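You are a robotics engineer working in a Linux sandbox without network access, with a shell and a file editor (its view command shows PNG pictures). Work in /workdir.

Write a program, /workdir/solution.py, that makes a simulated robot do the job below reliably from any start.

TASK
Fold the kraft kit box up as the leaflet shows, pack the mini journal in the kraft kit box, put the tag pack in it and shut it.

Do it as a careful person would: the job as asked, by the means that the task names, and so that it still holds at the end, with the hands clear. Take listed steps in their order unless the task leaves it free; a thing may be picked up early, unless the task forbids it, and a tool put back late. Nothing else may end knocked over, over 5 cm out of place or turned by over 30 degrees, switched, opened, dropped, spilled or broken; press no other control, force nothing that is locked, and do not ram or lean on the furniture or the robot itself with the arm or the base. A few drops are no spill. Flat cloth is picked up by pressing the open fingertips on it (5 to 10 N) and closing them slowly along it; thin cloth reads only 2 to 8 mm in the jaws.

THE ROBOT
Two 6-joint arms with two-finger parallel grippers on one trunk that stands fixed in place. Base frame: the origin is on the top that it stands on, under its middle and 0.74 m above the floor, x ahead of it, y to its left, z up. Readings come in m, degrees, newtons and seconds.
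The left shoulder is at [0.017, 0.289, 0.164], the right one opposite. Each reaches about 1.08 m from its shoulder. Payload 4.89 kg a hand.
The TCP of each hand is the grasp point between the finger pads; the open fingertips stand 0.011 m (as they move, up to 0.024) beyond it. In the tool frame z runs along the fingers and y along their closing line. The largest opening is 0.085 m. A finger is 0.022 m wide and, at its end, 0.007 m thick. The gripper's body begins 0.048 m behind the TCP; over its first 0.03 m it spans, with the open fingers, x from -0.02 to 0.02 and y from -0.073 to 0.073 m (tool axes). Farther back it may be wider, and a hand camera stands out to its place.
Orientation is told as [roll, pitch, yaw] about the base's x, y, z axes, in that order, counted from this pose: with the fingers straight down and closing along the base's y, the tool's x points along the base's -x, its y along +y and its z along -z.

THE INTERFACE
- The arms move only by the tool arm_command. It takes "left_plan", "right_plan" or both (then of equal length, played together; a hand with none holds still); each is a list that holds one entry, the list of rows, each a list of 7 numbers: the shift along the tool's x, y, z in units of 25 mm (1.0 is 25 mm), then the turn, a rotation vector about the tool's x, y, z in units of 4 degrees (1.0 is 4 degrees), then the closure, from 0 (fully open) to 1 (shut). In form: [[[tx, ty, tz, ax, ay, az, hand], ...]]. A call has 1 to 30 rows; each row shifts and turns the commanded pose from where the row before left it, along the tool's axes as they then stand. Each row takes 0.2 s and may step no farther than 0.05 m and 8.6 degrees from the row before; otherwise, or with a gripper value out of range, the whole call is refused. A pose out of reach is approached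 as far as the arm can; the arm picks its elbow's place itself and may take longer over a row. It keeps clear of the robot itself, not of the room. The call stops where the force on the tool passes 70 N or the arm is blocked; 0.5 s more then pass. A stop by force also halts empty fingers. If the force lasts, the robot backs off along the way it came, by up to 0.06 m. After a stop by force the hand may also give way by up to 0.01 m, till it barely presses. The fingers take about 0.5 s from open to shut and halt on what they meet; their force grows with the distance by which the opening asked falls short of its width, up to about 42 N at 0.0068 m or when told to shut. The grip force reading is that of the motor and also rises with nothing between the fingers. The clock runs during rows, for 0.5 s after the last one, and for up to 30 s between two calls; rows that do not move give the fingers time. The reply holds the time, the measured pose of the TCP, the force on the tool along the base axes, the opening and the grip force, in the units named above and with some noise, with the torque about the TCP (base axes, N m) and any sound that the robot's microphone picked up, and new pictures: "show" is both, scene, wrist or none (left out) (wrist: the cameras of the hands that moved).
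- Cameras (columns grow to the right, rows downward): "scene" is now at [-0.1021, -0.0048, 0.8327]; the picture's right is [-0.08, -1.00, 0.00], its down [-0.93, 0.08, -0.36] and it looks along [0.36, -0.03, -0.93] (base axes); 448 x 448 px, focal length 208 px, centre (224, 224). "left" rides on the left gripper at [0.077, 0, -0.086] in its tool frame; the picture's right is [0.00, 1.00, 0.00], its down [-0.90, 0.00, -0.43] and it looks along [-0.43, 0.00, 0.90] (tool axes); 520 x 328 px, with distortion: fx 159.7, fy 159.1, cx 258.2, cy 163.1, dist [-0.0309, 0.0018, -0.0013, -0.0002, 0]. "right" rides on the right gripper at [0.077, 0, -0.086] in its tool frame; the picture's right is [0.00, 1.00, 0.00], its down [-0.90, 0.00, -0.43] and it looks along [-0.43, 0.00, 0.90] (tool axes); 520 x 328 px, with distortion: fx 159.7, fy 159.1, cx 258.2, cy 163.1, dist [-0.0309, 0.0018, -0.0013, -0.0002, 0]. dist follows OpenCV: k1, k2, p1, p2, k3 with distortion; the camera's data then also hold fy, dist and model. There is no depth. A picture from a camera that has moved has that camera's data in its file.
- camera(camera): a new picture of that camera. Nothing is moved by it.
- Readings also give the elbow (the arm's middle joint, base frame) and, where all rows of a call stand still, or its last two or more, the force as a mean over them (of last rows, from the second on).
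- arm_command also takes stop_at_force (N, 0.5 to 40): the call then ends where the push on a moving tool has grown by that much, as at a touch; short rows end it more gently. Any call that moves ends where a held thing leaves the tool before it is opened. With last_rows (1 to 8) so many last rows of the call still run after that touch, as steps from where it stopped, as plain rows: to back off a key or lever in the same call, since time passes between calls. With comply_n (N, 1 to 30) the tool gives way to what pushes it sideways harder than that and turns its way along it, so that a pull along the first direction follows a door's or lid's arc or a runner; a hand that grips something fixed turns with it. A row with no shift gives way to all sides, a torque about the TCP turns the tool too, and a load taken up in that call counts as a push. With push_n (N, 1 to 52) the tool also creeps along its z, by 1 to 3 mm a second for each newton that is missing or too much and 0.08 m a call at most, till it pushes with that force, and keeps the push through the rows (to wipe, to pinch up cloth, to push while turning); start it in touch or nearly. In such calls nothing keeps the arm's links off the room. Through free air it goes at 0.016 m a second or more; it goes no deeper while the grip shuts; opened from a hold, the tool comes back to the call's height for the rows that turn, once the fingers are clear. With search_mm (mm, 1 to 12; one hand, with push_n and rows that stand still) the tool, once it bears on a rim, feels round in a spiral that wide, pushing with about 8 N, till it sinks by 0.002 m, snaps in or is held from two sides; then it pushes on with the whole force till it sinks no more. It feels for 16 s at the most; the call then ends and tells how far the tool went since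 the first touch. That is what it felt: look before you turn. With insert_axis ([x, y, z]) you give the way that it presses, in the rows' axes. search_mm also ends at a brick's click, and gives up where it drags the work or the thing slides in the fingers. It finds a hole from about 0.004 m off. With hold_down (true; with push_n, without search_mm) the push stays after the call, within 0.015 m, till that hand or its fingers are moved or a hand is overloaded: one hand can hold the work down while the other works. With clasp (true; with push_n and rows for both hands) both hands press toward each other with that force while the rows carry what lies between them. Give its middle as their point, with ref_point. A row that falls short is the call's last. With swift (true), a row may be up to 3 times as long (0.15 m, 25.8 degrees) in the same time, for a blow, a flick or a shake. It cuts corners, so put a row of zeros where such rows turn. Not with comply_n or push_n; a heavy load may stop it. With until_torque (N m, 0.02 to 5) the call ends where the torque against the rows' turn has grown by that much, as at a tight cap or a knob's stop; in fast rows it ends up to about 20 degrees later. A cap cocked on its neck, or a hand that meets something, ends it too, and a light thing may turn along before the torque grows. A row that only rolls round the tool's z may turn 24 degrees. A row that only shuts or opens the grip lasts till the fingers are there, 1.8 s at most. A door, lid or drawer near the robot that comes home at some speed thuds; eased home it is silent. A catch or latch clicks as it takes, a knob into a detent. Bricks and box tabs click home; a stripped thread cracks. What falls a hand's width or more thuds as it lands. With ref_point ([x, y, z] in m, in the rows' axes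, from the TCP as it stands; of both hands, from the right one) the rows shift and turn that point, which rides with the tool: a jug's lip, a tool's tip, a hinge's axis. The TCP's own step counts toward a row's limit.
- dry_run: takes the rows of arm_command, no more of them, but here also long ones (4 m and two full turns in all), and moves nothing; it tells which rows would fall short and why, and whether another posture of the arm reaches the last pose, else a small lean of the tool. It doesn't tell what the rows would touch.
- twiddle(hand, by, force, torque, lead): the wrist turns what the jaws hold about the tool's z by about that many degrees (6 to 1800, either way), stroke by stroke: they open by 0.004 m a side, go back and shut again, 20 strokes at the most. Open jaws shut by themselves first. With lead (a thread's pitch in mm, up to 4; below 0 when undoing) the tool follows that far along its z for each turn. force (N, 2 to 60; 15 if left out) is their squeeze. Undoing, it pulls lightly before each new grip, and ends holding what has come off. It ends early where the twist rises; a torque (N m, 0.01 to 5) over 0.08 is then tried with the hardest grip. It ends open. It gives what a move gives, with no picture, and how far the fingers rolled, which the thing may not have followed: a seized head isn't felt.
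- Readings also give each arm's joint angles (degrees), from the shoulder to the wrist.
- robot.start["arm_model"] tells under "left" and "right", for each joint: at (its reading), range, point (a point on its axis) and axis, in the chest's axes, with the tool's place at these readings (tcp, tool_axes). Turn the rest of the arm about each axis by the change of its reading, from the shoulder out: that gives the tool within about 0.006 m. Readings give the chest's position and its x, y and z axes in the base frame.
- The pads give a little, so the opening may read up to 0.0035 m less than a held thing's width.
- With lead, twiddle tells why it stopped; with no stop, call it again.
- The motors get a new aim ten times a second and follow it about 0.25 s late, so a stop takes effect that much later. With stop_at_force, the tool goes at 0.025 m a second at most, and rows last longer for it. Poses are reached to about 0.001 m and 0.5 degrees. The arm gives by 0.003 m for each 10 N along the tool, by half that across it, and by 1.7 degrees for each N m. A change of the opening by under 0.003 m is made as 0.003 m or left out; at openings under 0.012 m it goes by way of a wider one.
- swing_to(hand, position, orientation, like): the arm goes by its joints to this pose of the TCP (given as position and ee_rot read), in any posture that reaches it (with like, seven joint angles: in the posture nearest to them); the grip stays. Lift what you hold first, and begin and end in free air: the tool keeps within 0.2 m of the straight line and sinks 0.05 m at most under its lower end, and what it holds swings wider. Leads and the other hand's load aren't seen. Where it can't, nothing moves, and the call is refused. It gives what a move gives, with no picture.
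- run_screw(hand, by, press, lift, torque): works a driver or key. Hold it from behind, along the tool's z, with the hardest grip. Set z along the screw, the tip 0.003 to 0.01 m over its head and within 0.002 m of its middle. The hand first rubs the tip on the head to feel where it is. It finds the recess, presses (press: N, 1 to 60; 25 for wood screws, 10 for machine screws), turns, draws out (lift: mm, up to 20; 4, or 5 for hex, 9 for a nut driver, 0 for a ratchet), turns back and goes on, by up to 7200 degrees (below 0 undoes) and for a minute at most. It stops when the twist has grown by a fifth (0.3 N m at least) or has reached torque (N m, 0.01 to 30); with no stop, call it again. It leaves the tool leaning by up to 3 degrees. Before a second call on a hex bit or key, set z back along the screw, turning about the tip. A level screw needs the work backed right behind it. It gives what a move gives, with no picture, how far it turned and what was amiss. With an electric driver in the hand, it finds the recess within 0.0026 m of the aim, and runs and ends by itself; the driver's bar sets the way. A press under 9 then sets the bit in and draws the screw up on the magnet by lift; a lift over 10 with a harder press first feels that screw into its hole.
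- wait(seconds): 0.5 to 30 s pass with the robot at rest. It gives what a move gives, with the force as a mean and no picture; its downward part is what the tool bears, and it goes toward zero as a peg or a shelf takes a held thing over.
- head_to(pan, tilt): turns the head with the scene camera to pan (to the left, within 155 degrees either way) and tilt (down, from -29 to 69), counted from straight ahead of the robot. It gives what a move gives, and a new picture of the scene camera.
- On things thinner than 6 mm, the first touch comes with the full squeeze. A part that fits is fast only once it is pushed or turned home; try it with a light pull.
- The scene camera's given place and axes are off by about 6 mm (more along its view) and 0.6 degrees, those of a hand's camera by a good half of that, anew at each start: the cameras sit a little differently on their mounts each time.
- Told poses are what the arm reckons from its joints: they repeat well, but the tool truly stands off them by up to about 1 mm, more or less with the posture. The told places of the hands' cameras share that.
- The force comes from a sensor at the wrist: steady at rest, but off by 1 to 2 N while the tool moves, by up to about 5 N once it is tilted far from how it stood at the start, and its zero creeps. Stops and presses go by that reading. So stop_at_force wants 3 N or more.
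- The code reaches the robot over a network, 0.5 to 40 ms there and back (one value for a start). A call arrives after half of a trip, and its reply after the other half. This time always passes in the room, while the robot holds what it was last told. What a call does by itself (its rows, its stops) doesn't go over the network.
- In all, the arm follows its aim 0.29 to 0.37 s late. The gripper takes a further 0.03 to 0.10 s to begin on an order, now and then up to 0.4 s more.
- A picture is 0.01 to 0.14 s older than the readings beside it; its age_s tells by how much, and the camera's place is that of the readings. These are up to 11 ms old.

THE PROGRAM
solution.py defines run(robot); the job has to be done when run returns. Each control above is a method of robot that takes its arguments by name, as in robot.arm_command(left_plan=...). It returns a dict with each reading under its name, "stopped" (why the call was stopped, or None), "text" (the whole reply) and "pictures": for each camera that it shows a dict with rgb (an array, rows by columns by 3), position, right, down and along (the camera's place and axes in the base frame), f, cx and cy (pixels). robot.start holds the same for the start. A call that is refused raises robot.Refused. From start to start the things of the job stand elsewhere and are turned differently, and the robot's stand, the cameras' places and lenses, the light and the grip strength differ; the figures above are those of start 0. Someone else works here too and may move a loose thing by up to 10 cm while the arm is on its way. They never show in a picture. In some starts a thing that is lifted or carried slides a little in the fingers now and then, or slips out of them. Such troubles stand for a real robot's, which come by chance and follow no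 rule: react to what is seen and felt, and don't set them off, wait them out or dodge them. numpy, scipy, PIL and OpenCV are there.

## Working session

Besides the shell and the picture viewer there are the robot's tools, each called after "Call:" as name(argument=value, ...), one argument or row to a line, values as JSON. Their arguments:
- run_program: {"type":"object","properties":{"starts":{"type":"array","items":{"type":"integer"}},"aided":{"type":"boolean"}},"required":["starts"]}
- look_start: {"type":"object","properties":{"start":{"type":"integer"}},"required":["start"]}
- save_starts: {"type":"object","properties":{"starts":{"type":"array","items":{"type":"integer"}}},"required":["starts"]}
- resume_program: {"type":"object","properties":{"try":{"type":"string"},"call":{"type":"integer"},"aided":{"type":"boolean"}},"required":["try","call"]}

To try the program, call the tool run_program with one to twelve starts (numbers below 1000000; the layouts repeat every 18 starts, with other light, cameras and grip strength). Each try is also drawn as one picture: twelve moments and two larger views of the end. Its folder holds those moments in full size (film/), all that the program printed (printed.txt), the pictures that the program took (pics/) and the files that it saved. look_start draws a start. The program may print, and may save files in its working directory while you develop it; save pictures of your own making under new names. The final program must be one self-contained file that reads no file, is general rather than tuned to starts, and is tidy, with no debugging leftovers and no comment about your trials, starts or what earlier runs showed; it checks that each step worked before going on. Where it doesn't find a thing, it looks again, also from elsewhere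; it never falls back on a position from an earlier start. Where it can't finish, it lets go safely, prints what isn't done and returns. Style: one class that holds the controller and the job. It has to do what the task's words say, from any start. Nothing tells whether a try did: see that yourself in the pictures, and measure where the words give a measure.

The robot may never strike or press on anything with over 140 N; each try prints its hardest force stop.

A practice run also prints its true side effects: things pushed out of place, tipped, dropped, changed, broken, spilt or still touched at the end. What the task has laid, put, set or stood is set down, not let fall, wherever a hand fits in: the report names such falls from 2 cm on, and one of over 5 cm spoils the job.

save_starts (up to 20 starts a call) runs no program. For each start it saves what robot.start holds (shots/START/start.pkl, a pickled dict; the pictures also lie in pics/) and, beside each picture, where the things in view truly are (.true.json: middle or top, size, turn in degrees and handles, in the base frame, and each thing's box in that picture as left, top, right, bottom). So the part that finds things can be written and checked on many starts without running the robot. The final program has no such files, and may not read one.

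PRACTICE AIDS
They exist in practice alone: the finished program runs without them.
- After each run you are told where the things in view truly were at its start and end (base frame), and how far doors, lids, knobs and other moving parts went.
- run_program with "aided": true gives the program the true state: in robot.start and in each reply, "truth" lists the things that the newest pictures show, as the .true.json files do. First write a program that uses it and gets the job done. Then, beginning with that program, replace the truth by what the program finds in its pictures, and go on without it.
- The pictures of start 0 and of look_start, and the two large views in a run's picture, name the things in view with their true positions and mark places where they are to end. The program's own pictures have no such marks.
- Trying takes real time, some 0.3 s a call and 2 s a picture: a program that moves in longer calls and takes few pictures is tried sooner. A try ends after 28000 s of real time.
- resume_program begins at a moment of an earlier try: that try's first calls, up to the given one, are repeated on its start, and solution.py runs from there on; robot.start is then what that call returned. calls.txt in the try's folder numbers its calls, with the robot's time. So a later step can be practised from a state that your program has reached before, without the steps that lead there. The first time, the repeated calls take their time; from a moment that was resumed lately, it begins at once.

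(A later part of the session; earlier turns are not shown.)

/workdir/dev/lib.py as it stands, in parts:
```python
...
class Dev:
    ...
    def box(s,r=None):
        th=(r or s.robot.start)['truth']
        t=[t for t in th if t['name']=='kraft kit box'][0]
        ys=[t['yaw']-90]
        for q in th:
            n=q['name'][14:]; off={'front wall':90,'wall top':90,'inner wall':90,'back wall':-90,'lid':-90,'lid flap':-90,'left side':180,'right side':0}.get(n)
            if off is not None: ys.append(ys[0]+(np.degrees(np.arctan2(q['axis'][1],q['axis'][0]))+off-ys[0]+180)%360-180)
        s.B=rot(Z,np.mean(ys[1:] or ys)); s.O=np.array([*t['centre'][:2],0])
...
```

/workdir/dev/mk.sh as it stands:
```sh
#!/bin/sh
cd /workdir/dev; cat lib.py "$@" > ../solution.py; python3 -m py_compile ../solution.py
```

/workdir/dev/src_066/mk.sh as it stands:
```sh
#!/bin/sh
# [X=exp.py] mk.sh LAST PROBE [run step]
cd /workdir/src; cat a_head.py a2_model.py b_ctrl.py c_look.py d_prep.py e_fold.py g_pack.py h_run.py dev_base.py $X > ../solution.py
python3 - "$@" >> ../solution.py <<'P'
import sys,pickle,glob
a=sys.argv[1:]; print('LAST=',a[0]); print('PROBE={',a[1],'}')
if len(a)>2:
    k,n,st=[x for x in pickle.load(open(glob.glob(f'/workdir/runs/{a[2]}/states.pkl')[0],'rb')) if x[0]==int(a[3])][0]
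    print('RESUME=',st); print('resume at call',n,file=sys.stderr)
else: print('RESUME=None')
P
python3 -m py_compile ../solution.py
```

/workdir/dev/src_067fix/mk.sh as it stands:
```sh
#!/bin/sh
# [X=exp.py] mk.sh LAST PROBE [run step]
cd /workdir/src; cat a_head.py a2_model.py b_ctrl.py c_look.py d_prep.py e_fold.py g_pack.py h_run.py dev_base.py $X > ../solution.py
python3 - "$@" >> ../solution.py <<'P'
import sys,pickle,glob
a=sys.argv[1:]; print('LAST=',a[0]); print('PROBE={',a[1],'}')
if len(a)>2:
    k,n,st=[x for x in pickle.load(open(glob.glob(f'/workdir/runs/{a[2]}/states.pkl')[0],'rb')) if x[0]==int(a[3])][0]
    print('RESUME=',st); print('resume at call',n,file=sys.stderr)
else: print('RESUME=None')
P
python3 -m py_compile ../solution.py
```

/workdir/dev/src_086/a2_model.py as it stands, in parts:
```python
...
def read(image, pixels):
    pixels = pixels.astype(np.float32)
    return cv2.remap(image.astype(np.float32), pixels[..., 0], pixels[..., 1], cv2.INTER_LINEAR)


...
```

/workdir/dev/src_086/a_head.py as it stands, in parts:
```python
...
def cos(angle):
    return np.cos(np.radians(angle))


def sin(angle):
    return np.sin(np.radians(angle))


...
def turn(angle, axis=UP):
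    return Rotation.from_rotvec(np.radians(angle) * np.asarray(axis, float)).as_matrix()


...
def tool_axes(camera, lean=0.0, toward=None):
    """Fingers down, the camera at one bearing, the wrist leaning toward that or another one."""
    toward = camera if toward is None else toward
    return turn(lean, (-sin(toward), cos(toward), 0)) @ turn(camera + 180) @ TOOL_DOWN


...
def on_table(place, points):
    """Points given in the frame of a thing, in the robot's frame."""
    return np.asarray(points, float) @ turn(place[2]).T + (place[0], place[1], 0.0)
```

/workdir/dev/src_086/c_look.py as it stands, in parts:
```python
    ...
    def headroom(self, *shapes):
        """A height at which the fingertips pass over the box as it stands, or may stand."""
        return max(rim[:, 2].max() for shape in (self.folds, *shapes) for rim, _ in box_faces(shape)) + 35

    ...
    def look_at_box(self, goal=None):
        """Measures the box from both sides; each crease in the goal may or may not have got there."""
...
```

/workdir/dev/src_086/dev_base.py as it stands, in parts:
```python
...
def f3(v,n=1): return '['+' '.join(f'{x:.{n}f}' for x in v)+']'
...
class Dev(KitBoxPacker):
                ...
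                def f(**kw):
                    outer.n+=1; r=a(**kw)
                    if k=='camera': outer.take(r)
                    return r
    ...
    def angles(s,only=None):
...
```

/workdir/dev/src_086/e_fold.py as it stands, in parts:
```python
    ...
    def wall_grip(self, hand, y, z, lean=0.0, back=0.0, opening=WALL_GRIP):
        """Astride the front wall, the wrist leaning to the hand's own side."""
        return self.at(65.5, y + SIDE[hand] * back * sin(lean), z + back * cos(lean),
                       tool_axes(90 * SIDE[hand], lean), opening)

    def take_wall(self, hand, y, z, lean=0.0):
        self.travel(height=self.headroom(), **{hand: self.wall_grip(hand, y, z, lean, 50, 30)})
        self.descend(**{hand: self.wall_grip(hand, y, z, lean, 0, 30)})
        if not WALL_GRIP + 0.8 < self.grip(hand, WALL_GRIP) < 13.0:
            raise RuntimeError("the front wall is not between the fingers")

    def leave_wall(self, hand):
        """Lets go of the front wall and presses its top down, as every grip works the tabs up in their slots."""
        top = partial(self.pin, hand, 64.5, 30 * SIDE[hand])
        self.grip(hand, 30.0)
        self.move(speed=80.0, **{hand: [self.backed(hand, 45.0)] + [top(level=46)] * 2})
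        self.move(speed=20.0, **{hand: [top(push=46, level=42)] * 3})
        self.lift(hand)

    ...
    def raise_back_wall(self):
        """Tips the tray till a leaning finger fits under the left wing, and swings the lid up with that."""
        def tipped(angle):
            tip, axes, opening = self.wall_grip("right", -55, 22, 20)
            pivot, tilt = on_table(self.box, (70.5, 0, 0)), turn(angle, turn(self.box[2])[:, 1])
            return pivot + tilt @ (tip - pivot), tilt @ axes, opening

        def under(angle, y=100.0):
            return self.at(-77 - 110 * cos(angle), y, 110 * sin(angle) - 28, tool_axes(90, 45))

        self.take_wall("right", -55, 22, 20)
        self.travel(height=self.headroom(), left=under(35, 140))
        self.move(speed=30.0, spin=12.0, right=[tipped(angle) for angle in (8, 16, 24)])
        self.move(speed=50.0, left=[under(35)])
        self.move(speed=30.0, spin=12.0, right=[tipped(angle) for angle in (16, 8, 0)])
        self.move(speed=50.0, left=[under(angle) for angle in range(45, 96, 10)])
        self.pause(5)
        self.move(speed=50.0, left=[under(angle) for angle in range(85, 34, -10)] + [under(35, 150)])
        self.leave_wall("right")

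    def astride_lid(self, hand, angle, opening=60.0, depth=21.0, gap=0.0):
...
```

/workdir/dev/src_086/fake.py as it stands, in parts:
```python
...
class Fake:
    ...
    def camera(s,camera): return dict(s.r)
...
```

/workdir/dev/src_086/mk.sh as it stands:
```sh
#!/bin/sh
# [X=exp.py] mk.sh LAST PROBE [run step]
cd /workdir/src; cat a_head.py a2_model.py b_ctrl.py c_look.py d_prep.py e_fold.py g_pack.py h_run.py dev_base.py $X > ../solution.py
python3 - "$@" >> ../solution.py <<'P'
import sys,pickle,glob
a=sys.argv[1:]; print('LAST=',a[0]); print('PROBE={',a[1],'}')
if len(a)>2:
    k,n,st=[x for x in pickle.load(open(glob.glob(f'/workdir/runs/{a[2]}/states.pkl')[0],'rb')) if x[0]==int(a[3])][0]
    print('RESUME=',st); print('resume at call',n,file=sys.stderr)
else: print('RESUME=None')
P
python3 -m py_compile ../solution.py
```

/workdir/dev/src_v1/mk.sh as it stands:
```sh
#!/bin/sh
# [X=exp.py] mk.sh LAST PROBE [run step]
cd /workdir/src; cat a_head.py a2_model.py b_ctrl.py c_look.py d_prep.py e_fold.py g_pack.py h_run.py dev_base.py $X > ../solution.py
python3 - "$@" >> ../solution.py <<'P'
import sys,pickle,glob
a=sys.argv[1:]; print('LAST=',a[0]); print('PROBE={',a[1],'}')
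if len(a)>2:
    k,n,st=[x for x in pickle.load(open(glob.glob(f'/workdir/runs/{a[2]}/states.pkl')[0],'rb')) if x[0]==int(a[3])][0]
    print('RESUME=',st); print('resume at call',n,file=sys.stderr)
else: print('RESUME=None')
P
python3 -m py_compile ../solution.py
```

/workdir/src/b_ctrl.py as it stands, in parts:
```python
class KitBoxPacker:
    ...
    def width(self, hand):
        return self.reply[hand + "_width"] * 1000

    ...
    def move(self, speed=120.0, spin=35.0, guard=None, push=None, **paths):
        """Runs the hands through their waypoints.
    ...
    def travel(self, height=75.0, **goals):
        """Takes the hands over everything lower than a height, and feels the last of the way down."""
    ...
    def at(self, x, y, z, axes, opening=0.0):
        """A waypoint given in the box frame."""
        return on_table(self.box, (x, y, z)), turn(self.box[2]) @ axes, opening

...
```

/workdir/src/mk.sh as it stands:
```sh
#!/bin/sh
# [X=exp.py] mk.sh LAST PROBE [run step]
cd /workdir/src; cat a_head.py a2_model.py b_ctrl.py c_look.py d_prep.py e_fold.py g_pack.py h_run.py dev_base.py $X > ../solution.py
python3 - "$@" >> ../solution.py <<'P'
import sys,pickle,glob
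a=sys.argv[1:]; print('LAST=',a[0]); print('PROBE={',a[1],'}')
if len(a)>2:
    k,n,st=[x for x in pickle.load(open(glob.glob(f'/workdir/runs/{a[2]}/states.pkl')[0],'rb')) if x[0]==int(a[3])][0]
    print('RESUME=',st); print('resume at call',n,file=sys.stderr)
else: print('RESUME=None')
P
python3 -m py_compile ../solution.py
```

```bash
cd /workdir/src; cat > x7.py <<'P'
class Dev(Dev):
    def T(s,tag):
        for c in ('scene','right','left'): s.robot.camera(camera=c)
        g=lambda n:s.tr['kraft kit box'+n]
        w=turn(-s.box[2])@(np.array(g(' right lid wing')['centre'])*1000-[*s.box[:2],0])
        print(tag,s.angles('BLW'),'tilt',g('').get('tilt'),'wing',f3(w,0),f"w{s.width('right'):.1f}",f3(s.reply['right_wrist_force'],0))
    def trial(self,Y,back,sink):
        def tipped(angle,dz=0):
            tip, axes, opening = self.wall_grip("right", -55, 22-dz, 20)
            pivot, tilt = on_table(self.box, (70.5, 0, 0)), turn(angle, turn(self.box[2])[:, 1])
            return pivot + tilt @ (tip - pivot), tilt @ axes, opening
        def under(angle, y=Y):
            return self.at(-77 - 110 * cos(angle), y, 110 * sin(angle) - 128+Y, tool_axes(90, 45))
        self.take_wall("right", -55, 22, 20)
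        self.travel(height=self.headroom(), left=under(35, 140))
        self.move(speed=30.0, spin=12.0, right=[tipped(angle) for angle in (8, 16, 24)])
        self.move(speed=50.0, left=[under(35)])
        self.move(speed=30.0, spin=12.0, right=[tipped(angle) for angle in (16, 8, 0)]+[tipped(back,sink)]); self.T(f'{Y} {back} {sink}: 35')
        self.move(speed=50.0, left=[under(45)]); self.T(45)
        self.move(speed=50.0, left=[under(35),under(35,150)]); self.move(right=[tipped(0)])
        self.leave_wall("right"); self.look_at_box()
    def raise_back_wall(s):
        for v in ((100,0,0),(92,0,0),(92,0,3),(92,-6,3)): s.trial(*v)
ONCE=True
P
X=x7.py sh mk.sh 10 "" 086_start361 10
```

```text
resume at call 209
```

Call:
resume_program(
  try="086_start361",
  call=209,
  aided=true,
)

```text
start 361: the program ran to its end; ended at 584 s after 104 calls; force stops 0; side effects: none; picture: runs/088_start361/film.png
truly, at the start (base frame, m): kraft kit box middle [0.205, -0.09, 0.002], turned 79.0 degrees; mini journal middle [0.207, -0.297, 0.009], turned 15.0 degrees; kraft kit box inside top [0.203, -0.089, 0.003], turned 79.0 degrees; tag pack middle [0.263, 0.183, 0.008], turned 38.0 degrees; kraft kit box right front ear middle [0.313, -0.002, 0.002], turned to 0.0 degrees (shut 90.0, open 0.0); kraft kit box inner wall middle [0.337, -0.115, 0.002], turned to 0.0 degrees (shut 90.0, open 0.0); kraft kit box wall top middle [0.315, -0.11, 0.002], turned to -0.0 degrees (shut 90.0, open 0.0)
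truly, at the end (base frame, m): kraft kit box middle [0.309, -0.07, 0.002], turned 58.0 degrees; mini journal middle [0.309, -0.332, 0.009], turned -8.0 degrees; kraft kit box inside top [0.308, -0.069, 0.003], turned 58.0 degrees; tag pack middle [0.308, 0.275, 0.008], turned 57.0 degrees; kraft kit box right side middle [0.355, 0.003, 0.021], turned to 89.4 degrees (shut 90.0, open 0.0); kraft kit box left side middle [0.264, -0.144, 0.021], turned to 89.4 degrees (shut 90.0, open 0.0); kraft kit box right back ear middle [0.286, 0.02, 0.021], turned to 86.5 degrees (shut 90.0, open 0.0); kraft kit box left back ear middle [0.219, -0.09, 0.021], turned to 87.8 degrees (shut 90.0, open 0.0); kraft kit box wall top middle [0.365, -0.105, 0.04], turned to 93.4 degrees (shut 90.0, open 0.0); kraft kit box inner wall middle [0.362, -0.103, 0.021], turned to 85.5 degrees (shut 90.0, open 0.0); kraft kit box front wall middle [0.368, -0.107, 0.021], turned to 89.2 degrees (shut 90.0, open 0.0); kraft kit box back wall middle [0.234, -0.024, 0.004], turned to 6.8 degrees (shut 90.0, open 0.0); kraft kit box right lid wing middle [0.212, 0.103, 0.014], turned to 1.2 degrees (shut 90.0, open 0.0); kraft kit box left lid wing middle [0.111, -0.06, 0.014], turned to 1.0 degrees (shut 90.0, open 0.0); kraft kit box lid middle [0.164, 0.02, 0.013], turned to -0.2 degrees (shut 90.0, open 0.0); kraft kit box lid flap middle [0.097, 0.062, 0.022], turned to 0.1 degrees (shut 90.0, open 0.0)
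truly, parts that move: kraft kit box right front ear turns from 90 (shut) to 0 (open) degrees: 0 at the start, 0 to 0 on the way, 0 at the end; kraft kit box inner wall turns from 90 (shut) to 0 (open) degrees: 0 at the start, 0 to 90.1 on the way, 85.5 at the end; kraft kit box wall top turns from 90 (shut) to 0 (open) degrees: -0 at the start, -0 to 93.4 on the way, 93.4 at the end; kraft kit box left side turns from 90 (shut) to 0 (open) degrees: 89.1 at the start, 89.1 to 89.4 on the way, 89.4 at the end; kraft kit box right side turns from 90 (shut) to 0 (open) degrees: 89.1 at the start, 89.1 to 89.4 on the way, 89.4 at the end; kraft kit box left back ear turns from 90 (shut) to 0 (open) degrees: 88 at the start, 87.8 to 88 on the way, 87.8 at the end; kraft kit box right back ear turns from 90 (shut) to 0 (open) degrees: 86.8 at the start, 86.5 to 86.8 on the way, 86.5 at the end; kraft kit box front wall turns from 90 (shut) to 0 (open) degrees: 89.2 at the start, 89.2 to 90.6 on the way, 89.2 at the end
100 0 0: 35 B8 L5 W+2 W-0 tilt 7 wing [-172 91 61] w11.5 [-1 -1 4]
45 B12 L6 W+4 W-0 tilt 9 wing [-168 89 79] w12.0 [-1 -2 4]
92 0 0: 35 B10 L6 W+3 W-1 tilt 8 wing [-171 92 63] w11.5 [-1 -0 4]
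45 B13 L8 W+5 W-1 tilt 10 wing [-166 91 81] w12.0 [-1 -2 5]
92 0 3: 35 B10 L6 W+3 W-1 tilt 7 wing [-170 93 63] w11.5 [-2 1 12]
45 B14 L8 W+5 W-1 tilt 9 wing [-163 93 81] w12.0 [0 -2 11]
92 -6 3: 35 B16 L9 W+5 W-1 tilt 4 wing [-168 93 61] w12.4 [0 -1 9]
45 B26 L10 W+6 W-1 tilt 4 wing [-157 93 79] w12.4 [0 -2 9]
```

```bash
cd /workdir/src; python3 - <<'P'
def sub(f,a,b):
    s=open(f).read(); assert s.count(a)==1,(f,a,s.count(a)); open(f,'w').write(s.replace(a,b))
sub('e_fold.py','''        def under(angle, y=100.0):
            return self.at(-77 - 110 * cos(angle), y, 110 * sin(angle) - 28, tool_axes(90, 45))
''','''        def under(angle, y=93.0):
            return self.at(-77 - 110 * cos(angle), y, 150 * sin(angle) - 58, tool_axes(90, 45))
''')
sub('e_fold.py','''right=[tipped(angle) for angle in (16, 8, 0)])
''','''right=[tipped(angle) for angle in (16, 8, 0, -6)])  # the grip gives a little
''')
sub('e_fold.py','''+ [under(35, 150)])
''','''+ [under(35, 150)])
        self.move(spin=12.0, right=[tipped(0)])
''')
P
cat > x7.py <<'P'
class Dev(Dev):
    def T(s,tag):
        for c in ('scene','right','left'): s.robot.camera(camera=c)
        g=lambda n:s.tr['kraft kit box'+n]
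        w=turn(-s.box[2])@(np.array(g(' right lid wing')['centre'])*1000-[*s.box[:2],0])
        print(tag,s.angles('TBLW'),'tilt',g('').get('tilt'),'wing',f3(w,0),f"w{s.width('right'):.1f}",f3(s.reply['right_wrist_force'],0))
    def move(s,*a,**k):
        r=super().move(*a,**k); f=sys._getframe(1); n=f.f_code.co_name
        if n in('raise_back_wall','lift'): s.T(n)
        return r
ONCE=True
P
sh mk.sh 18 ""; python3 f1.py 10 0; X=x7.py sh mk.sh 10 "" 086_start361 10
```

```text
0
   nudge [210.  20. -35.]
   park.drag foot=3(r)
  t=398resume at call 209
```

Call:
resume_program(
  try="086_start361",
  call=209,
  aided=true,
)

```text
start 361: the program ran to its end; ended at 487 s after 41 calls; force stops 0; side effects: none; picture: runs/089_start361/film.png
truly, at the start (base frame, m): kraft kit box middle [0.205, -0.09, 0.002], turned 79.0 degrees; mini journal middle [0.207, -0.297, 0.009], turned 15.0 degrees; kraft kit box inside top [0.203, -0.089, 0.003], turned 79.0 degrees; tag pack middle [0.263, 0.183, 0.008], turned 38.0 degrees; kraft kit box right front ear middle [0.313, -0.002, 0.002], turned to 0.0 degrees (shut 90.0, open 0.0); kraft kit box inner wall middle [0.337, -0.115, 0.002], turned to 0.0 degrees (shut 90.0, open 0.0); kraft kit box wall top middle [0.315, -0.11, 0.002], turned to -0.0 degrees (shut 90.0, open 0.0)
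truly, at the end (base frame, m): kraft kit box middle [0.311, -0.07, 0.002], turned 58.0 degrees; mini journal middle [0.309, -0.332, 0.009], turned -8.0 degrees; kraft kit box inside top [0.309, -0.069, 0.003], turned 58.0 degrees; tag pack middle [0.308, 0.275, 0.008], turned 57.0 degrees; kraft kit box right side middle [0.357, 0.003, 0.021], turned to 89.2 degrees (shut 90.0, open 0.0); kraft kit box left side middle [0.264, -0.143, 0.021], turned to 89.2 degrees (shut 90.0, open 0.0); kraft kit box right back ear middle [0.289, 0.021, 0.021], turned to 86.8 degrees (shut 90.0, open 0.0); kraft kit box left back ear middle [0.22, -0.089, 0.021], turned to 88.0 degrees (shut 90.0, open 0.0); kraft kit box right lid wing middle [0.239, 0.09, 0.074], turned to 1.5 degrees (shut 90.0, open 0.0); kraft kit box left lid wing middle [0.136, -0.073, 0.074], turned to 0.1 degrees (shut 90.0, open 0.0); kraft kit box wall top middle [0.366, -0.105, 0.04], turned to 91.9 degrees (shut 90.0, open 0.0); kraft kit box inner wall middle [0.363, -0.103, 0.021], turned to 87.0 degrees (shut 90.0, open 0.0); kraft kit box front wall middle [0.369, -0.107, 0.021], turned to 89.2 degrees (shut 90.0, open 0.0); kraft kit box lid middle [0.189, 0.007, 0.072], turned to 0.0 degrees (shut 90.0, open 0.0); kraft kit box back wall middle [0.24, -0.025, 0.015], turned to 43.3 degrees (shut 90.0, open 0.0); kraft kit box lid flap middle [0.14, 0.038, 0.127], turned to -0.0 degrees (shut 90.0, open 0.0)
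truly, parts that move: kraft kit box right front ear turns from 90 (shut) to 0 (open) degrees: 0 at the start, 0 to 0 on the way, 0 at the end; kraft kit box inner wall turns from 90 (shut) to 0 (open) degrees: 0 at the start, 0 to 89.7 on the way, 87 at the end; kraft kit box wall top turns from 90 (shut) to 0 (open) degrees: -0 at the start, -0 to 91.9 on the way, 91.9 at the end; kraft kit box left side turns from 90 (shut) to 0 (open) degrees: 89.1 at the start, 89.1 to 89.2 on the way, 89.2 at the end; kraft kit box right side turns from 90 (shut) to 0 (open) degrees: 89.1 at the start, 89.1 to 89.2 on the way, 89.2 at the end; kraft kit box left back ear turns from 90 (shut) to 0 (open) degrees: 88 at the start, 88 to 90.1 on the way, 88 at the end; kraft kit box right back ear turns from 90 (shut) to 0 (open) degrees: 86.8 at the start, 86.8 to 90 on the way, 86.8 at the end; kraft kit box front wall turns from 90 (shut) to 0 (open) degrees: 89.2 at the start, 89.2 to 90.6 on the way, 89.2 at the end
raise_back_wall T91 B-0 L0 W+0 W-0 tilt 21 wing [-156 99 89] w10.5 [-3 2 0]
raise_back_wall T91 B-0 L0 W+0 W-0 tilt 21 wing [-156 99 89] w10.5 [-3 2 0]
raise_back_wall T91 B12 L7 W+4 W-0 tilt 6 wing [-173 91 61] w12.4 [1 -0 5]
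raise_back_wall T91 B91 L8 W+3 W-0 tilt 4 wing [-51 97 118] w12.0 [-1 -1 4]
raise_back_wall T91 B45 L1 W+2 W-0 tilt 3 wing [-142 98 88] w11.5 [-2 1 3]
raise_back_wall T91 B44 L0 W+2 W-0 tilt 1 wing [-144 97 80] w9.7 [-2 1 0]
lift T92 B43 L0 W+2 W-0 tilt 0 wing [-144 98 74] w0.0 [-2 1 0]
```

```bash
cd /workdir; ls; ls src; wc -l src/*.py; cat src/mkfinal.sh; cat src/mk.sh
```

```text
__pycache__
all.png
dev
lg.sh
lg2.sh
pics
runs
shots
solution.py
src
start0
z.png
z2.png
a2_model.py
a_head.py
b_ctrl.py
c_look.py
d_prep.py
dev_base.py
e_fold.py
f1.py
f2.py
f3.py
f4.py
f5.py
f6.py
fake.py
g_pack.py
h_run.py
mk.sh
mkfinal.sh
t1.py
t2.py
v1.py
v10.py
v11.py
v2.py
v3.py
v4.py
v5.py
v6.py
v7.py
v8.py
v9.py
vt.py
x1.py
x2.py
x3.py
x4.py
x5.py
x6.py
x7.py
   243 src/a2_model.py
    97 src/a_head.py
   157 src/b_ctrl.py
   115 src/c_look.py
   116 src/d_prep.py
   116 src/dev_base.py
   233 src/e_fold.py
    30 src/f1.py
    10 src/f2.py
    21 src/f3.py
    11 src/f4.py
    18 src/f5.py
     7 src/f6.py
    64 src/fake.py
   117 src/g_pack.py
    66 src/h_run.py
    29 src/t1.py
    16 src/t2.py
    17 src/v1.py
     8 src/v10.py
    13 src/v11.py
    20 src/v2.py
    31 src/v3.py
     8 src/v4.py
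    18 src/v5.py
    17 src/v6.py
     6 src/v7.py
    15 src/v8.py
    12 src/v9.py
    24 src/vt.py
    15 src/x1.py
    29 src/x2.py
    14 src/x3.py
    14 src/x4.py
    12 src/x5.py
    15 src/x6.py
    11 src/x7.py
  1765 total
#!/bin/sh
cd /workdir/src; cat a_head.py a2_model.py b_ctrl.py c_look.py d_prep.py e_fold.py g_pack.py h_run.py > ../solution.py; python3 -m py_compile ../solution.py; wc ../solution.py
#!/bin/sh
# [X=exp.py] mk.sh LAST PROBE [run step]
cd /workdir/src; cat a_head.py a2_model.py b_ctrl.py c_look.py d_prep.py e_fold.py g_pack.py h_run.py dev_base.py $X > ../solution.py
python3 - "$@" >> ../solution.py <<'P'
import sys,pickle,glob
a=sys.argv[1:]; print('LAST=',a[0]); print('PROBE={',a[1],'}')
if len(a)>2:
    k,n,st=[x for x in pickle.load(open(glob.glob(f'/workdir/runs/{a[2]}/states.pkl')[0],'rb')) if x[0]==int(a[3])][0]
    print('RESUME=',st); print('resume at call',n,file=sys.stderr)
else: print('RESUME=None')
P
python3 -m py_compile ../solution.py
```

```bash
cd /workdir; sh src/mkfinal.sh; cat src/a_head.py src/a2_model.py
```

```text
 1144  7196 62043 ../solution.py
"""Folds the kraft kit box up, packs the mini journal and the tag pack in it and shuts it.

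Lengths are in mm and angles in degrees. The box frame has its origin under the middle of the
box's base, x toward the front wall and z up. A place on the table is (x, y, heading). A hand's
waypoint is (middle of the fingertips, tool axes, opening).
"""
import contextlib
import itertools
import re
from functools import partial
from types import SimpleNamespace

import cv2
import numpy as np
from scipy.optimize import least_squares
from scipy.spatial.transform import Rotation

HANDS = ("left", "right")
SIDE = {"left": 1, "right": -1}
OTHER = {"left": "right", "right": "left"}
UP = np.array([0.0, 0.0, 1.0])

TOOL_DOWN = np.diag([-1.0, 1.0, -1.0])  # tool axes at zero roll, pitch and yaw
ARM_FOOT = {"left": np.array([60.0, 420.0]), "right": np.array([60.0, -420.0])}
NEAREST_WRIST = 278.0  # an arm cannot fold its wrist closer to its foot
WRIST_TO_TIP = 266.0
WRIST_OFFSET = 134.0  # from the plane in which an arm bends
FULL_OPENING = 85.0
ROW_TIME = 0.2
EDGE = 11.0  # half the width of a finger
GIVE = 0.3  # of an arm, for each newton
WALL_GRIP = 7.5  # an opening that holds the double front wall without crushing it
CARRY = 51.5  # fingertips at this height take a thing just over the walls
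HOVER = 1.2  # fingertips at this height clear the table and still meet an edge of the card

# Where the box is worked on: every hand pose there is in reach and clear of the mast.
FRONT_STATION = (210.0, 20.0, -35.0)
BACK_STATION = (310.0, -70.0, -32.0)
PACK_STATION = (277.0, -58.0, -25.0)
FARTHEST_AHEAD = 385.0  # no corner of the blank swings out beyond this
# Pairs of opposite edges by which the blank can be held, while the panel named stands at this angle.
CLAMP_EDGES = [("front wall", 0, (135, 82.2), (135, -82.2)), ("left wing", 0, (-185, 112.9), (-185, -112.9)),
               ("left side", 0, (0, 125.5), (0, -125.5)), ("left side", 0, (116.2, 102), (-112, 102)),
               ("right side", 0, (116.2, -102), (-112, -102)), ("left side", 82, (0, 88), (0, -88)),
               ("left side", 82, (50, 88), (50, -88))]

ITEM_SEAT = {"mini journal": (-3.0, -33.0), "tag pack": (-3.0, 38.0)}


def cos(angle):
    return np.cos(np.radians(angle))


def sin(angle):
    return np.sin(np.radians(angle))


def wrap(angle, middle=0.0):
    return (angle - middle + 180.0) % 360.0 - 180.0 + middle


def bearing(vector):
    return np.degrees(np.arctan2(vector[1], vector[0]))


def turn(angle, axis=UP):
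    return Rotation.from_rotvec(np.radians(angle) * np.asarray(axis, float)).as_matrix()


def between(first, second, share):
    """The orientation that lies this share of the way from the first to the second."""
    whole = Rotation.from_matrix(first.T @ second).as_rotvec()
    return first @ Rotation.from_rotvec(share * whole).as_matrix()


def tool_axes(camera, lean=0.0, toward=None):
    """Fingers down, the camera at one bearing, the wrist leaning toward that or another one."""
    toward = camera if toward is None else toward
    return turn(lean, (-sin(toward), cos(toward), 0)) @ turn(camera + 180) @ TOOL_DOWN


def tip_reach(opening):
    """How far the fingertips stand beyond the TCP."""
    return np.sqrt(57.0 ** 2 - (opening / 2 - 5.9) ** 2) - 32.7


def wrist_roll_middle(hand, tip, axes):
    """The camera's bearing at which the last joint stands in the middle of its range."""
    out = (tip - axes[:, 2] * WRIST_TO_TIP)[:2] - ARM_FOOT[hand]
    return bearing(out) + SIDE[hand] * (180 + np.degrees(np.arcsin(min(1.0, WRIST_OFFSET / np.linalg.norm(out)))))


def on_table(place, points):
    """Points given in the frame of a thing, in the robot's frame."""
    return np.asarray(points, float) @ turn(place[2]).T + (place[0], place[1], 0.0)


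# ------------------------------------------------------------------------ the shapes of the things

CARD = 3.0
# Each panel of the flat blank: what it hangs on, and its corners anticlockwise, the crease first.
# A name with "left" has a mirror image, "right".
BLANK = {
    "base": (None, [(-69, -86.5), (69, -86.5), (69, 86.5), (-69, 86.5)]),
    "left side": ("base", [(-65.7, 86.5), (65.7, 86.5), (65.7, 125.5), (-65.7, 125.5)]),
    "left front ear": ("left side", [(65.7, 123.7), (65.7, 91), (116.2, 91), (116.2, 113), (97, 123.7)]),
    "left back ear": ("left side", [(-65.7, 91), (-65.7, 123.7), (-94, 123.7), (-112, 113), (-112, 91)]),
    "front wall": ("base", [(69, 88), (69, -88), (108, -88), (108, 88)]),
    "wall top": ("front wall", [(108, 83.3), (108, -83.3), (115, -83.3), (115, 83.3)]),
    "inner wall": ("wall top", [(115, 83.3), (115, -83.3), (152.5, -81.3), (152.5, -64), (155.4, -62), (155.4, -32),
                                (152.5, -30), (152.5, 30), (155.4, 32), (155.4, 62), (152.5, 64), (152.5, 81.3)]),
    "back wall": ("base", [(-69, -88), (-69, 88), (-108, 88), (-108, -88)]),
    "lid": ("back wall", [(-108, -82), (-108, 82), (-236, 82), (-236, -82)]),
    "left wing": ("lid", [(-228.5, 82), (-112, 82), (-122, 96), (-134, 106.3), (-150, 112.9), (-217.5, 112.9)]),
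    "flap": ("lid", [(-236, -78.5), (-236, 78.5), (-266.2, 64.5), (-266.2, -64.5)]),
}
BLANK.update({name.replace("left", "right"): (parent.replace("left", "right"),
                                              [(x, -y) for x, y in corners[1::-1] + corners[:1:-1]])
              for name, (parent, corners) in list(BLANK.items()) if "left" in name})
CREASES = [name for name in BLANK if name != "base"]

BOX = "kraft kit box"
ITEM_SIZE = {"mini journal": (82.0, 57.0, 17.0), "tag pack": (85.0, 50.0, 16.5)}
# Colours as log(red / green) and log(blue / green), counted from the grey of the table.
COLOUR = {BOX: (0.16, -0.255), "mini journal": (0.27, -0.235), "tag pack": (-0.13, -0.078)}


def dotted(corners, spacing=6.0):
    corners = np.array(corners, float)
    return np.vstack([np.linspace(start, end, int(np.ceil(np.linalg.norm(end - start) / spacing)), endpoint=False)
                      for start, end in zip(corners, np.roll(corners, -1, axis=0))])


FLAT_RIMS = {name: dotted([(x, y, CARD / 2) for x, y in corners]) for name, (_, corners) in BLANK.items()}


def box_faces(folds):
    """Each panel's rim and half its thickness as a vector, with the creases at these angles."""
    placed = {}
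    for name, (parent, corners) in BLANK.items():
        if parent is None:
            placed[name] = (np.eye(3), np.zeros(3))
            continue
        start, end = (np.array([*corner, CARD / 2]) for corner in corners[:2])
        fold = turn(folds.get(name, 0.0), (end - start) / np.linalg.norm(end - start))
        axes, origin = placed[parent]
        placed[name] = (axes @ fold, origin + axes @ (start - fold @ start))
    return [(FLAT_RIMS[name] @ axes.T + origin, axes[:, 2] * CARD / 2) for name, (axes, origin) in placed.items()]


def item_faces(name, level=0.0):
    length, width, height = ITEM_SIZE[name]
    low = np.array([(-length, -width, 0), (length, -width, 0), (length, width, 0), (-length, width, 0)]) / 2 + level * UP
    high = low + height * UP
    faces = [low, high] + [(low[n - 1], low[n], high[n], high[n - 1]) for n in range(4)]
    return [(dotted(face, 4.0), np.zeros(3)) for face in faces]


def placed_faces(place, faces):
    return [(on_table(place, rim), turn(place[2]) @ half) for rim, half in faces]


def rim_points(faces):
    return (np.vstack([(rim + np.roll(rim, -1, axis=0)) / 2 for rim, _ in faces]),
            np.vstack([np.tile(half, (len(rim), 1)) for rim, half in faces]))


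# ------------------------------------------------------------------------ pictures

def make_view(camera, picture):
    """A picture with its camera, and the colours in it counted from the table's grey."""
    rgb = picture["rgb"].astype(np.float32) + 3
    soft = cv2.GaussianBlur(rgb, (0, 0), 0.8)
    chroma = np.log(soft[..., ::2] / soft[..., 1:2])
    grey = np.zeros(2)
    for limit in (0.2, 0.12, 0.06):
        near = (np.linalg.norm(chroma - grey, axis=2) < limit) & (soft[..., 1] > np.percentile(soft, 40))
        grey = np.median(chroma[near], axis=0) if near.any() else grey
    rgb[..., ::2] /= np.exp(grey).astype(np.float32)
    return SimpleNamespace(camera=camera, picture=picture, rgb=rgb, chroma=(chroma - grey).astype(np.float32),
                           lit=soft.max(axis=2) > 0.2 * np.percentile(soft, 95),
                           origin=np.multiply(picture["position"], 1000))


def project(view, points, mount_errors):
    picture, mount_error = view.picture, mount_errors[view.camera]
    local = (points - view.origin) @ np.array([picture["right"], picture["down"], picture["along"]]).T - mount_error[:3]
    local = local @ Rotation.from_rotvec(np.radians(mount_error[3:])).as_matrix()
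    depth = np.maximum(local[..., 2], 1.0)
    x, y = np.clip(local[..., 0] / depth, -2.5, 2.5), np.clip(local[..., 1] / depth, -2.5, 2.5)
    k1, k2, p1, p2, k3 = picture.get("dist", np.zeros(5))
    r2 = x * x + y * y
    scale = 1 + r2 * (k1 + r2 * (k2 + r2 * k3))
    x, y = x * scale + 2 * p1 * x * y + p2 * (r2 + 2 * x * x), y * scale + p1 * (r2 + 2 * y * y) + 2 * p2 * x * y
    return np.stack([picture["cx"] + picture["f"] * x, picture["cy"] + picture.get("fy", picture["f"]) * y], axis=-1)


def read(image, pixels):
    pixels = pixels.astype(np.float32)
    return cv2.remap(image.astype(np.float32), pixels[..., 0], pixels[..., 1], cv2.INTER_LINEAR)


def tint(view, colour):
    """How much of a colour each pixel has: 0 on the table, 1 on the thing."""
    return np.clip(view.chroma @ colour / np.dot(colour, colour), -0.2, 1.0)


def likeness(view, colour):
    off_hue = view.chroma @ (-colour[1], colour[0]) / np.linalg.norm(colour)
    return np.clip(2 * tint(view, colour) - 0.7, 0, 1) * np.exp(-0.5 * (off_hue / 0.05) ** 2) * view.lit


def greyness(view):
    return np.exp(-0.5 * (view.chroma ** 2).sum(axis=2) / 0.07 ** 2) * view.lit


def silhouette(view, faces, mount_errors):
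    covered = np.zeros(view.lit.shape, np.uint8)
    for rim, _ in faces:
        cv2.fillPoly(covered, [np.round(project(view, rim, mount_errors) * 16).astype(np.int32)], 1, shift=4)
    return covered


def card_covered(views, faces, mount_errors):
    """By how many pixels the card outweighs the table within a model's silhouettes."""
    return sum(((np.maximum(tint(view, COLOUR[BOX]), 0) - 0.5) * view.lit * silhouette(view, faces, mount_errors)).sum()
               for view in views)


def outline_matches(view, faces, mount_errors, colour, reach):
    """Pairs the rim points that stand out against the table with the edges seen near them.

    Gives how many there are in sight and, for those that have an edge within reach, their
    numbers, the face of the card that shows, the outward direction and the edge's pixel.
    """
    rims = [project(view, rim, mount_errors) for rim, _ in faces]
    points, halves = rim_points(faces)
    along = np.vstack([np.roll(rim, -1, axis=0) - rim for rim in rims])
    outward = along[:, ::-1] * (1, -1) / (np.linalg.norm(along, axis=1, keepdims=True) + 1e-9)
    pixels = project(view, points, mount_errors)
    probes = read(silhouette(view, faces, mount_errors),
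                  pixels[:, None] + outward[:, None] * np.array([-2.5, -1.5, 1.5, 2.5])[:, None])
    sense = probes[:, :2].mean(axis=1) - probes[:, 2:].mean(axis=1)
    outward *= np.sign(sense)[:, None]
    face = np.sign(((project(view, points + halves, mount_errors) - pixels) * outward).sum(axis=1))
    pixels = project(view, points + face[:, None] * halves, mount_errors)

    steps = np.arange(-reach - 4, reach + 4.1, 0.5)
    lines = pixels[:, None] + outward[:, None] * steps[:, None]
    tints, lit = read(tint(view, colour), lines), read(view.lit, lines)
    inner, outer, clear = (np.lib.stride_tricks.sliding_window_view(values, 17, axis=1)[..., part].mean(axis=2)
                           for values, part in ((tints, slice(0, 7)), (tints, slice(10, 17)), (lit, slice(0, 17))))
    fall = (inner - outer) * (clear > 0.95)
    best = np.argmax(fall - 0.15 * np.abs(steps[8:-8]) / reach, axis=1)
    rows = np.arange(len(best))
    in_sight = (np.abs(sense) > 0.6) & (clear[:, 2 * reach] > 0.95)
    found = np.flatnonzero(in_sight & (fall[rows, best] > 0.45) & (outer[rows, best] < 0.3))

    # Colour in excess of grey mixes linearly across a blurred edge, whatever shadow lies there.
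    excess = read((view.rgb[..., ::2] - view.rgb[..., 1:2]) @ colour, lines)[found]
    excess = np.take_along_axis(excess, best[found, None] + np.arange(17), axis=1)
    full, empty = excess[:, :4].mean(axis=1), excess[:, -4:].mean(axis=1)
    share = (excess[:, 4:-4].mean(axis=1) - empty) / np.maximum(full - empty, 1e-3)
    offset = steps[best[found] + 8] + 4.5 * (np.clip(share, 0, 1) - 0.5)
    return in_sight.sum(), found, face[found], outward[found], pixels[found] + outward[found] * offset[:, None]


def fit_outline(views, scene_of, guess, doubt, colour, reaches):
    """The numbers near a guess with which a model's outline best meets the edges in the views.

    scene_of gives the model's faces and the cameras' mount errors for these numbers. Also
    tells what share of the outline in sight lies on an edge.
    """
    guess, doubt = np.array(guess, float), np.array(doubt, float)
    shift = np.zeros(len(guess))

    def misses(shift, matches):
        faces, mount_errors = scene_of(guess + shift * doubt)
        points, halves = rim_points(faces)
        return np.concatenate([
            ((project(view, points[found] + face[:, None] * halves[found], mount_errors) - edges) * outward).sum(axis=1)
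            for view, (_, found, face, outward, edges) in zip(views, matches)])

    def softened(shift, matches, scale):
        miss = misses(shift, matches) / scale
        return np.concatenate([np.sign(miss) * np.sqrt(np.log1p(miss ** 2)), shift])

    for reach in reaches:
        matches = [outline_matches(view, *scene_of(guess + shift * doubt), colour, reach) for view in views]
        shift = least_squares(softened, shift, args=(matches, max(0.7, reach / 4)), max_nfev=8).x
    good = (np.abs(misses(shift, matches)) < 1.2).sum()
    return guess + shift * doubt, good / max(80, sum(match[0] for match in matches))


def best_match(thing, ground, cell, faces, headings, allowed=True):
    """The cell and heading at which a map shows these faces with ground round them, and how well (to 1)."""
    half = int(max(np.linalg.norm(rim[:, :2], axis=1).max() for rim, _ in faces) / cell) + 7
    best = (-1.0, None, None)
    for heading in headings:
        inside = np.zeros((2 * half + 1, 2 * half + 1), np.uint8)
        for rim, _ in faces:
            cv2.fillPoly(inside, [np.round(on_table((0, 0, heading), rim)[:, :2] / cell + half).astype(np.int32)], 1)
        ring = cv2.dilate(inside, np.ones((9, 9))) - cv2.dilate(inside, np.ones((3, 3)))
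        fill, surround = (cv2.filter2D(image, -1, (part / part.sum()).astype(np.float32), borderType=cv2.BORDER_CONSTANT)
                          for image, part in ((thing, inside), (ground - thing, ring)))
        score = np.sqrt(np.clip(fill, 0, 1) * np.clip(surround, 0, 1)) * allowed
        spot = np.unravel_index(np.argmax(score), score.shape)
        best = max(best, (float(score[spot]), spot, heading))
    return best


def mapped(views, mount_errors, points, *kinds):
    """For each kind of pixel, how much the views show of it at these points."""
    seen = sum(read(np.dstack([view.lit, *(kind(view) for kind in kinds)]), project(view, points, mount_errors))
               for view in views)
    return np.moveaxis(seen[..., 1:] / np.maximum(seen[..., :1], 1.0), -1, 0)


def search_table(views, mount_errors, name, faces):
    """The place on the table that looks most like this thing, and how well."""
    top = max(rim[:, 2].max() for rim, _ in faces)
    grid = np.stack(np.meshgrid(np.arange(-300, 650, 4.0), np.arange(-650, 650, 4.0), top), axis=-1)[:, :, 0]
    thing, table = mapped(views, mount_errors, grid, partial(likeness, colour=COLOUR[name]), greyness)
    in_reach = (np.abs(grid[..., 0] - 230) < 250) & (np.abs(grid[..., 1]) < 520)
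    headings = np.arange(-180.0, 180.0, 4.0) if name == BOX else np.arange(-90.0, 90.0, 7.5)
    score, spot, heading = best_match(thing, table, 4.0, faces, headings, in_reach)
    return np.array([*grid[spot][:2], heading]), score


def search_box(views, mount_errors, name, box, level):
    """The place in the box frame that looks most like this thing at this level, and how well."""
    grid = np.stack(np.meshgrid(np.arange(-150, 150, 1.5), np.arange(-195, 195, 1.5), level + ITEM_SIZE[name][2]), axis=-1)[:, :, 0]
    thing, card = mapped(views, mount_errors, on_table(box, grid),
                         *(partial(likeness, colour=COLOUR[kind]) for kind in (name, BOX)))
    thing = np.clip(thing - card, 0, 1)
    near = (np.abs(grid[..., 0]) < 88) & (np.abs(grid[..., 1]) < 135)
    score, spot, heading = best_match(thing, 1 - thing, 1.5, item_faces(name), np.arange(-90.0, 90.0, 3.0), near)
    return np.array([*grid[spot][:2], heading]), score
```

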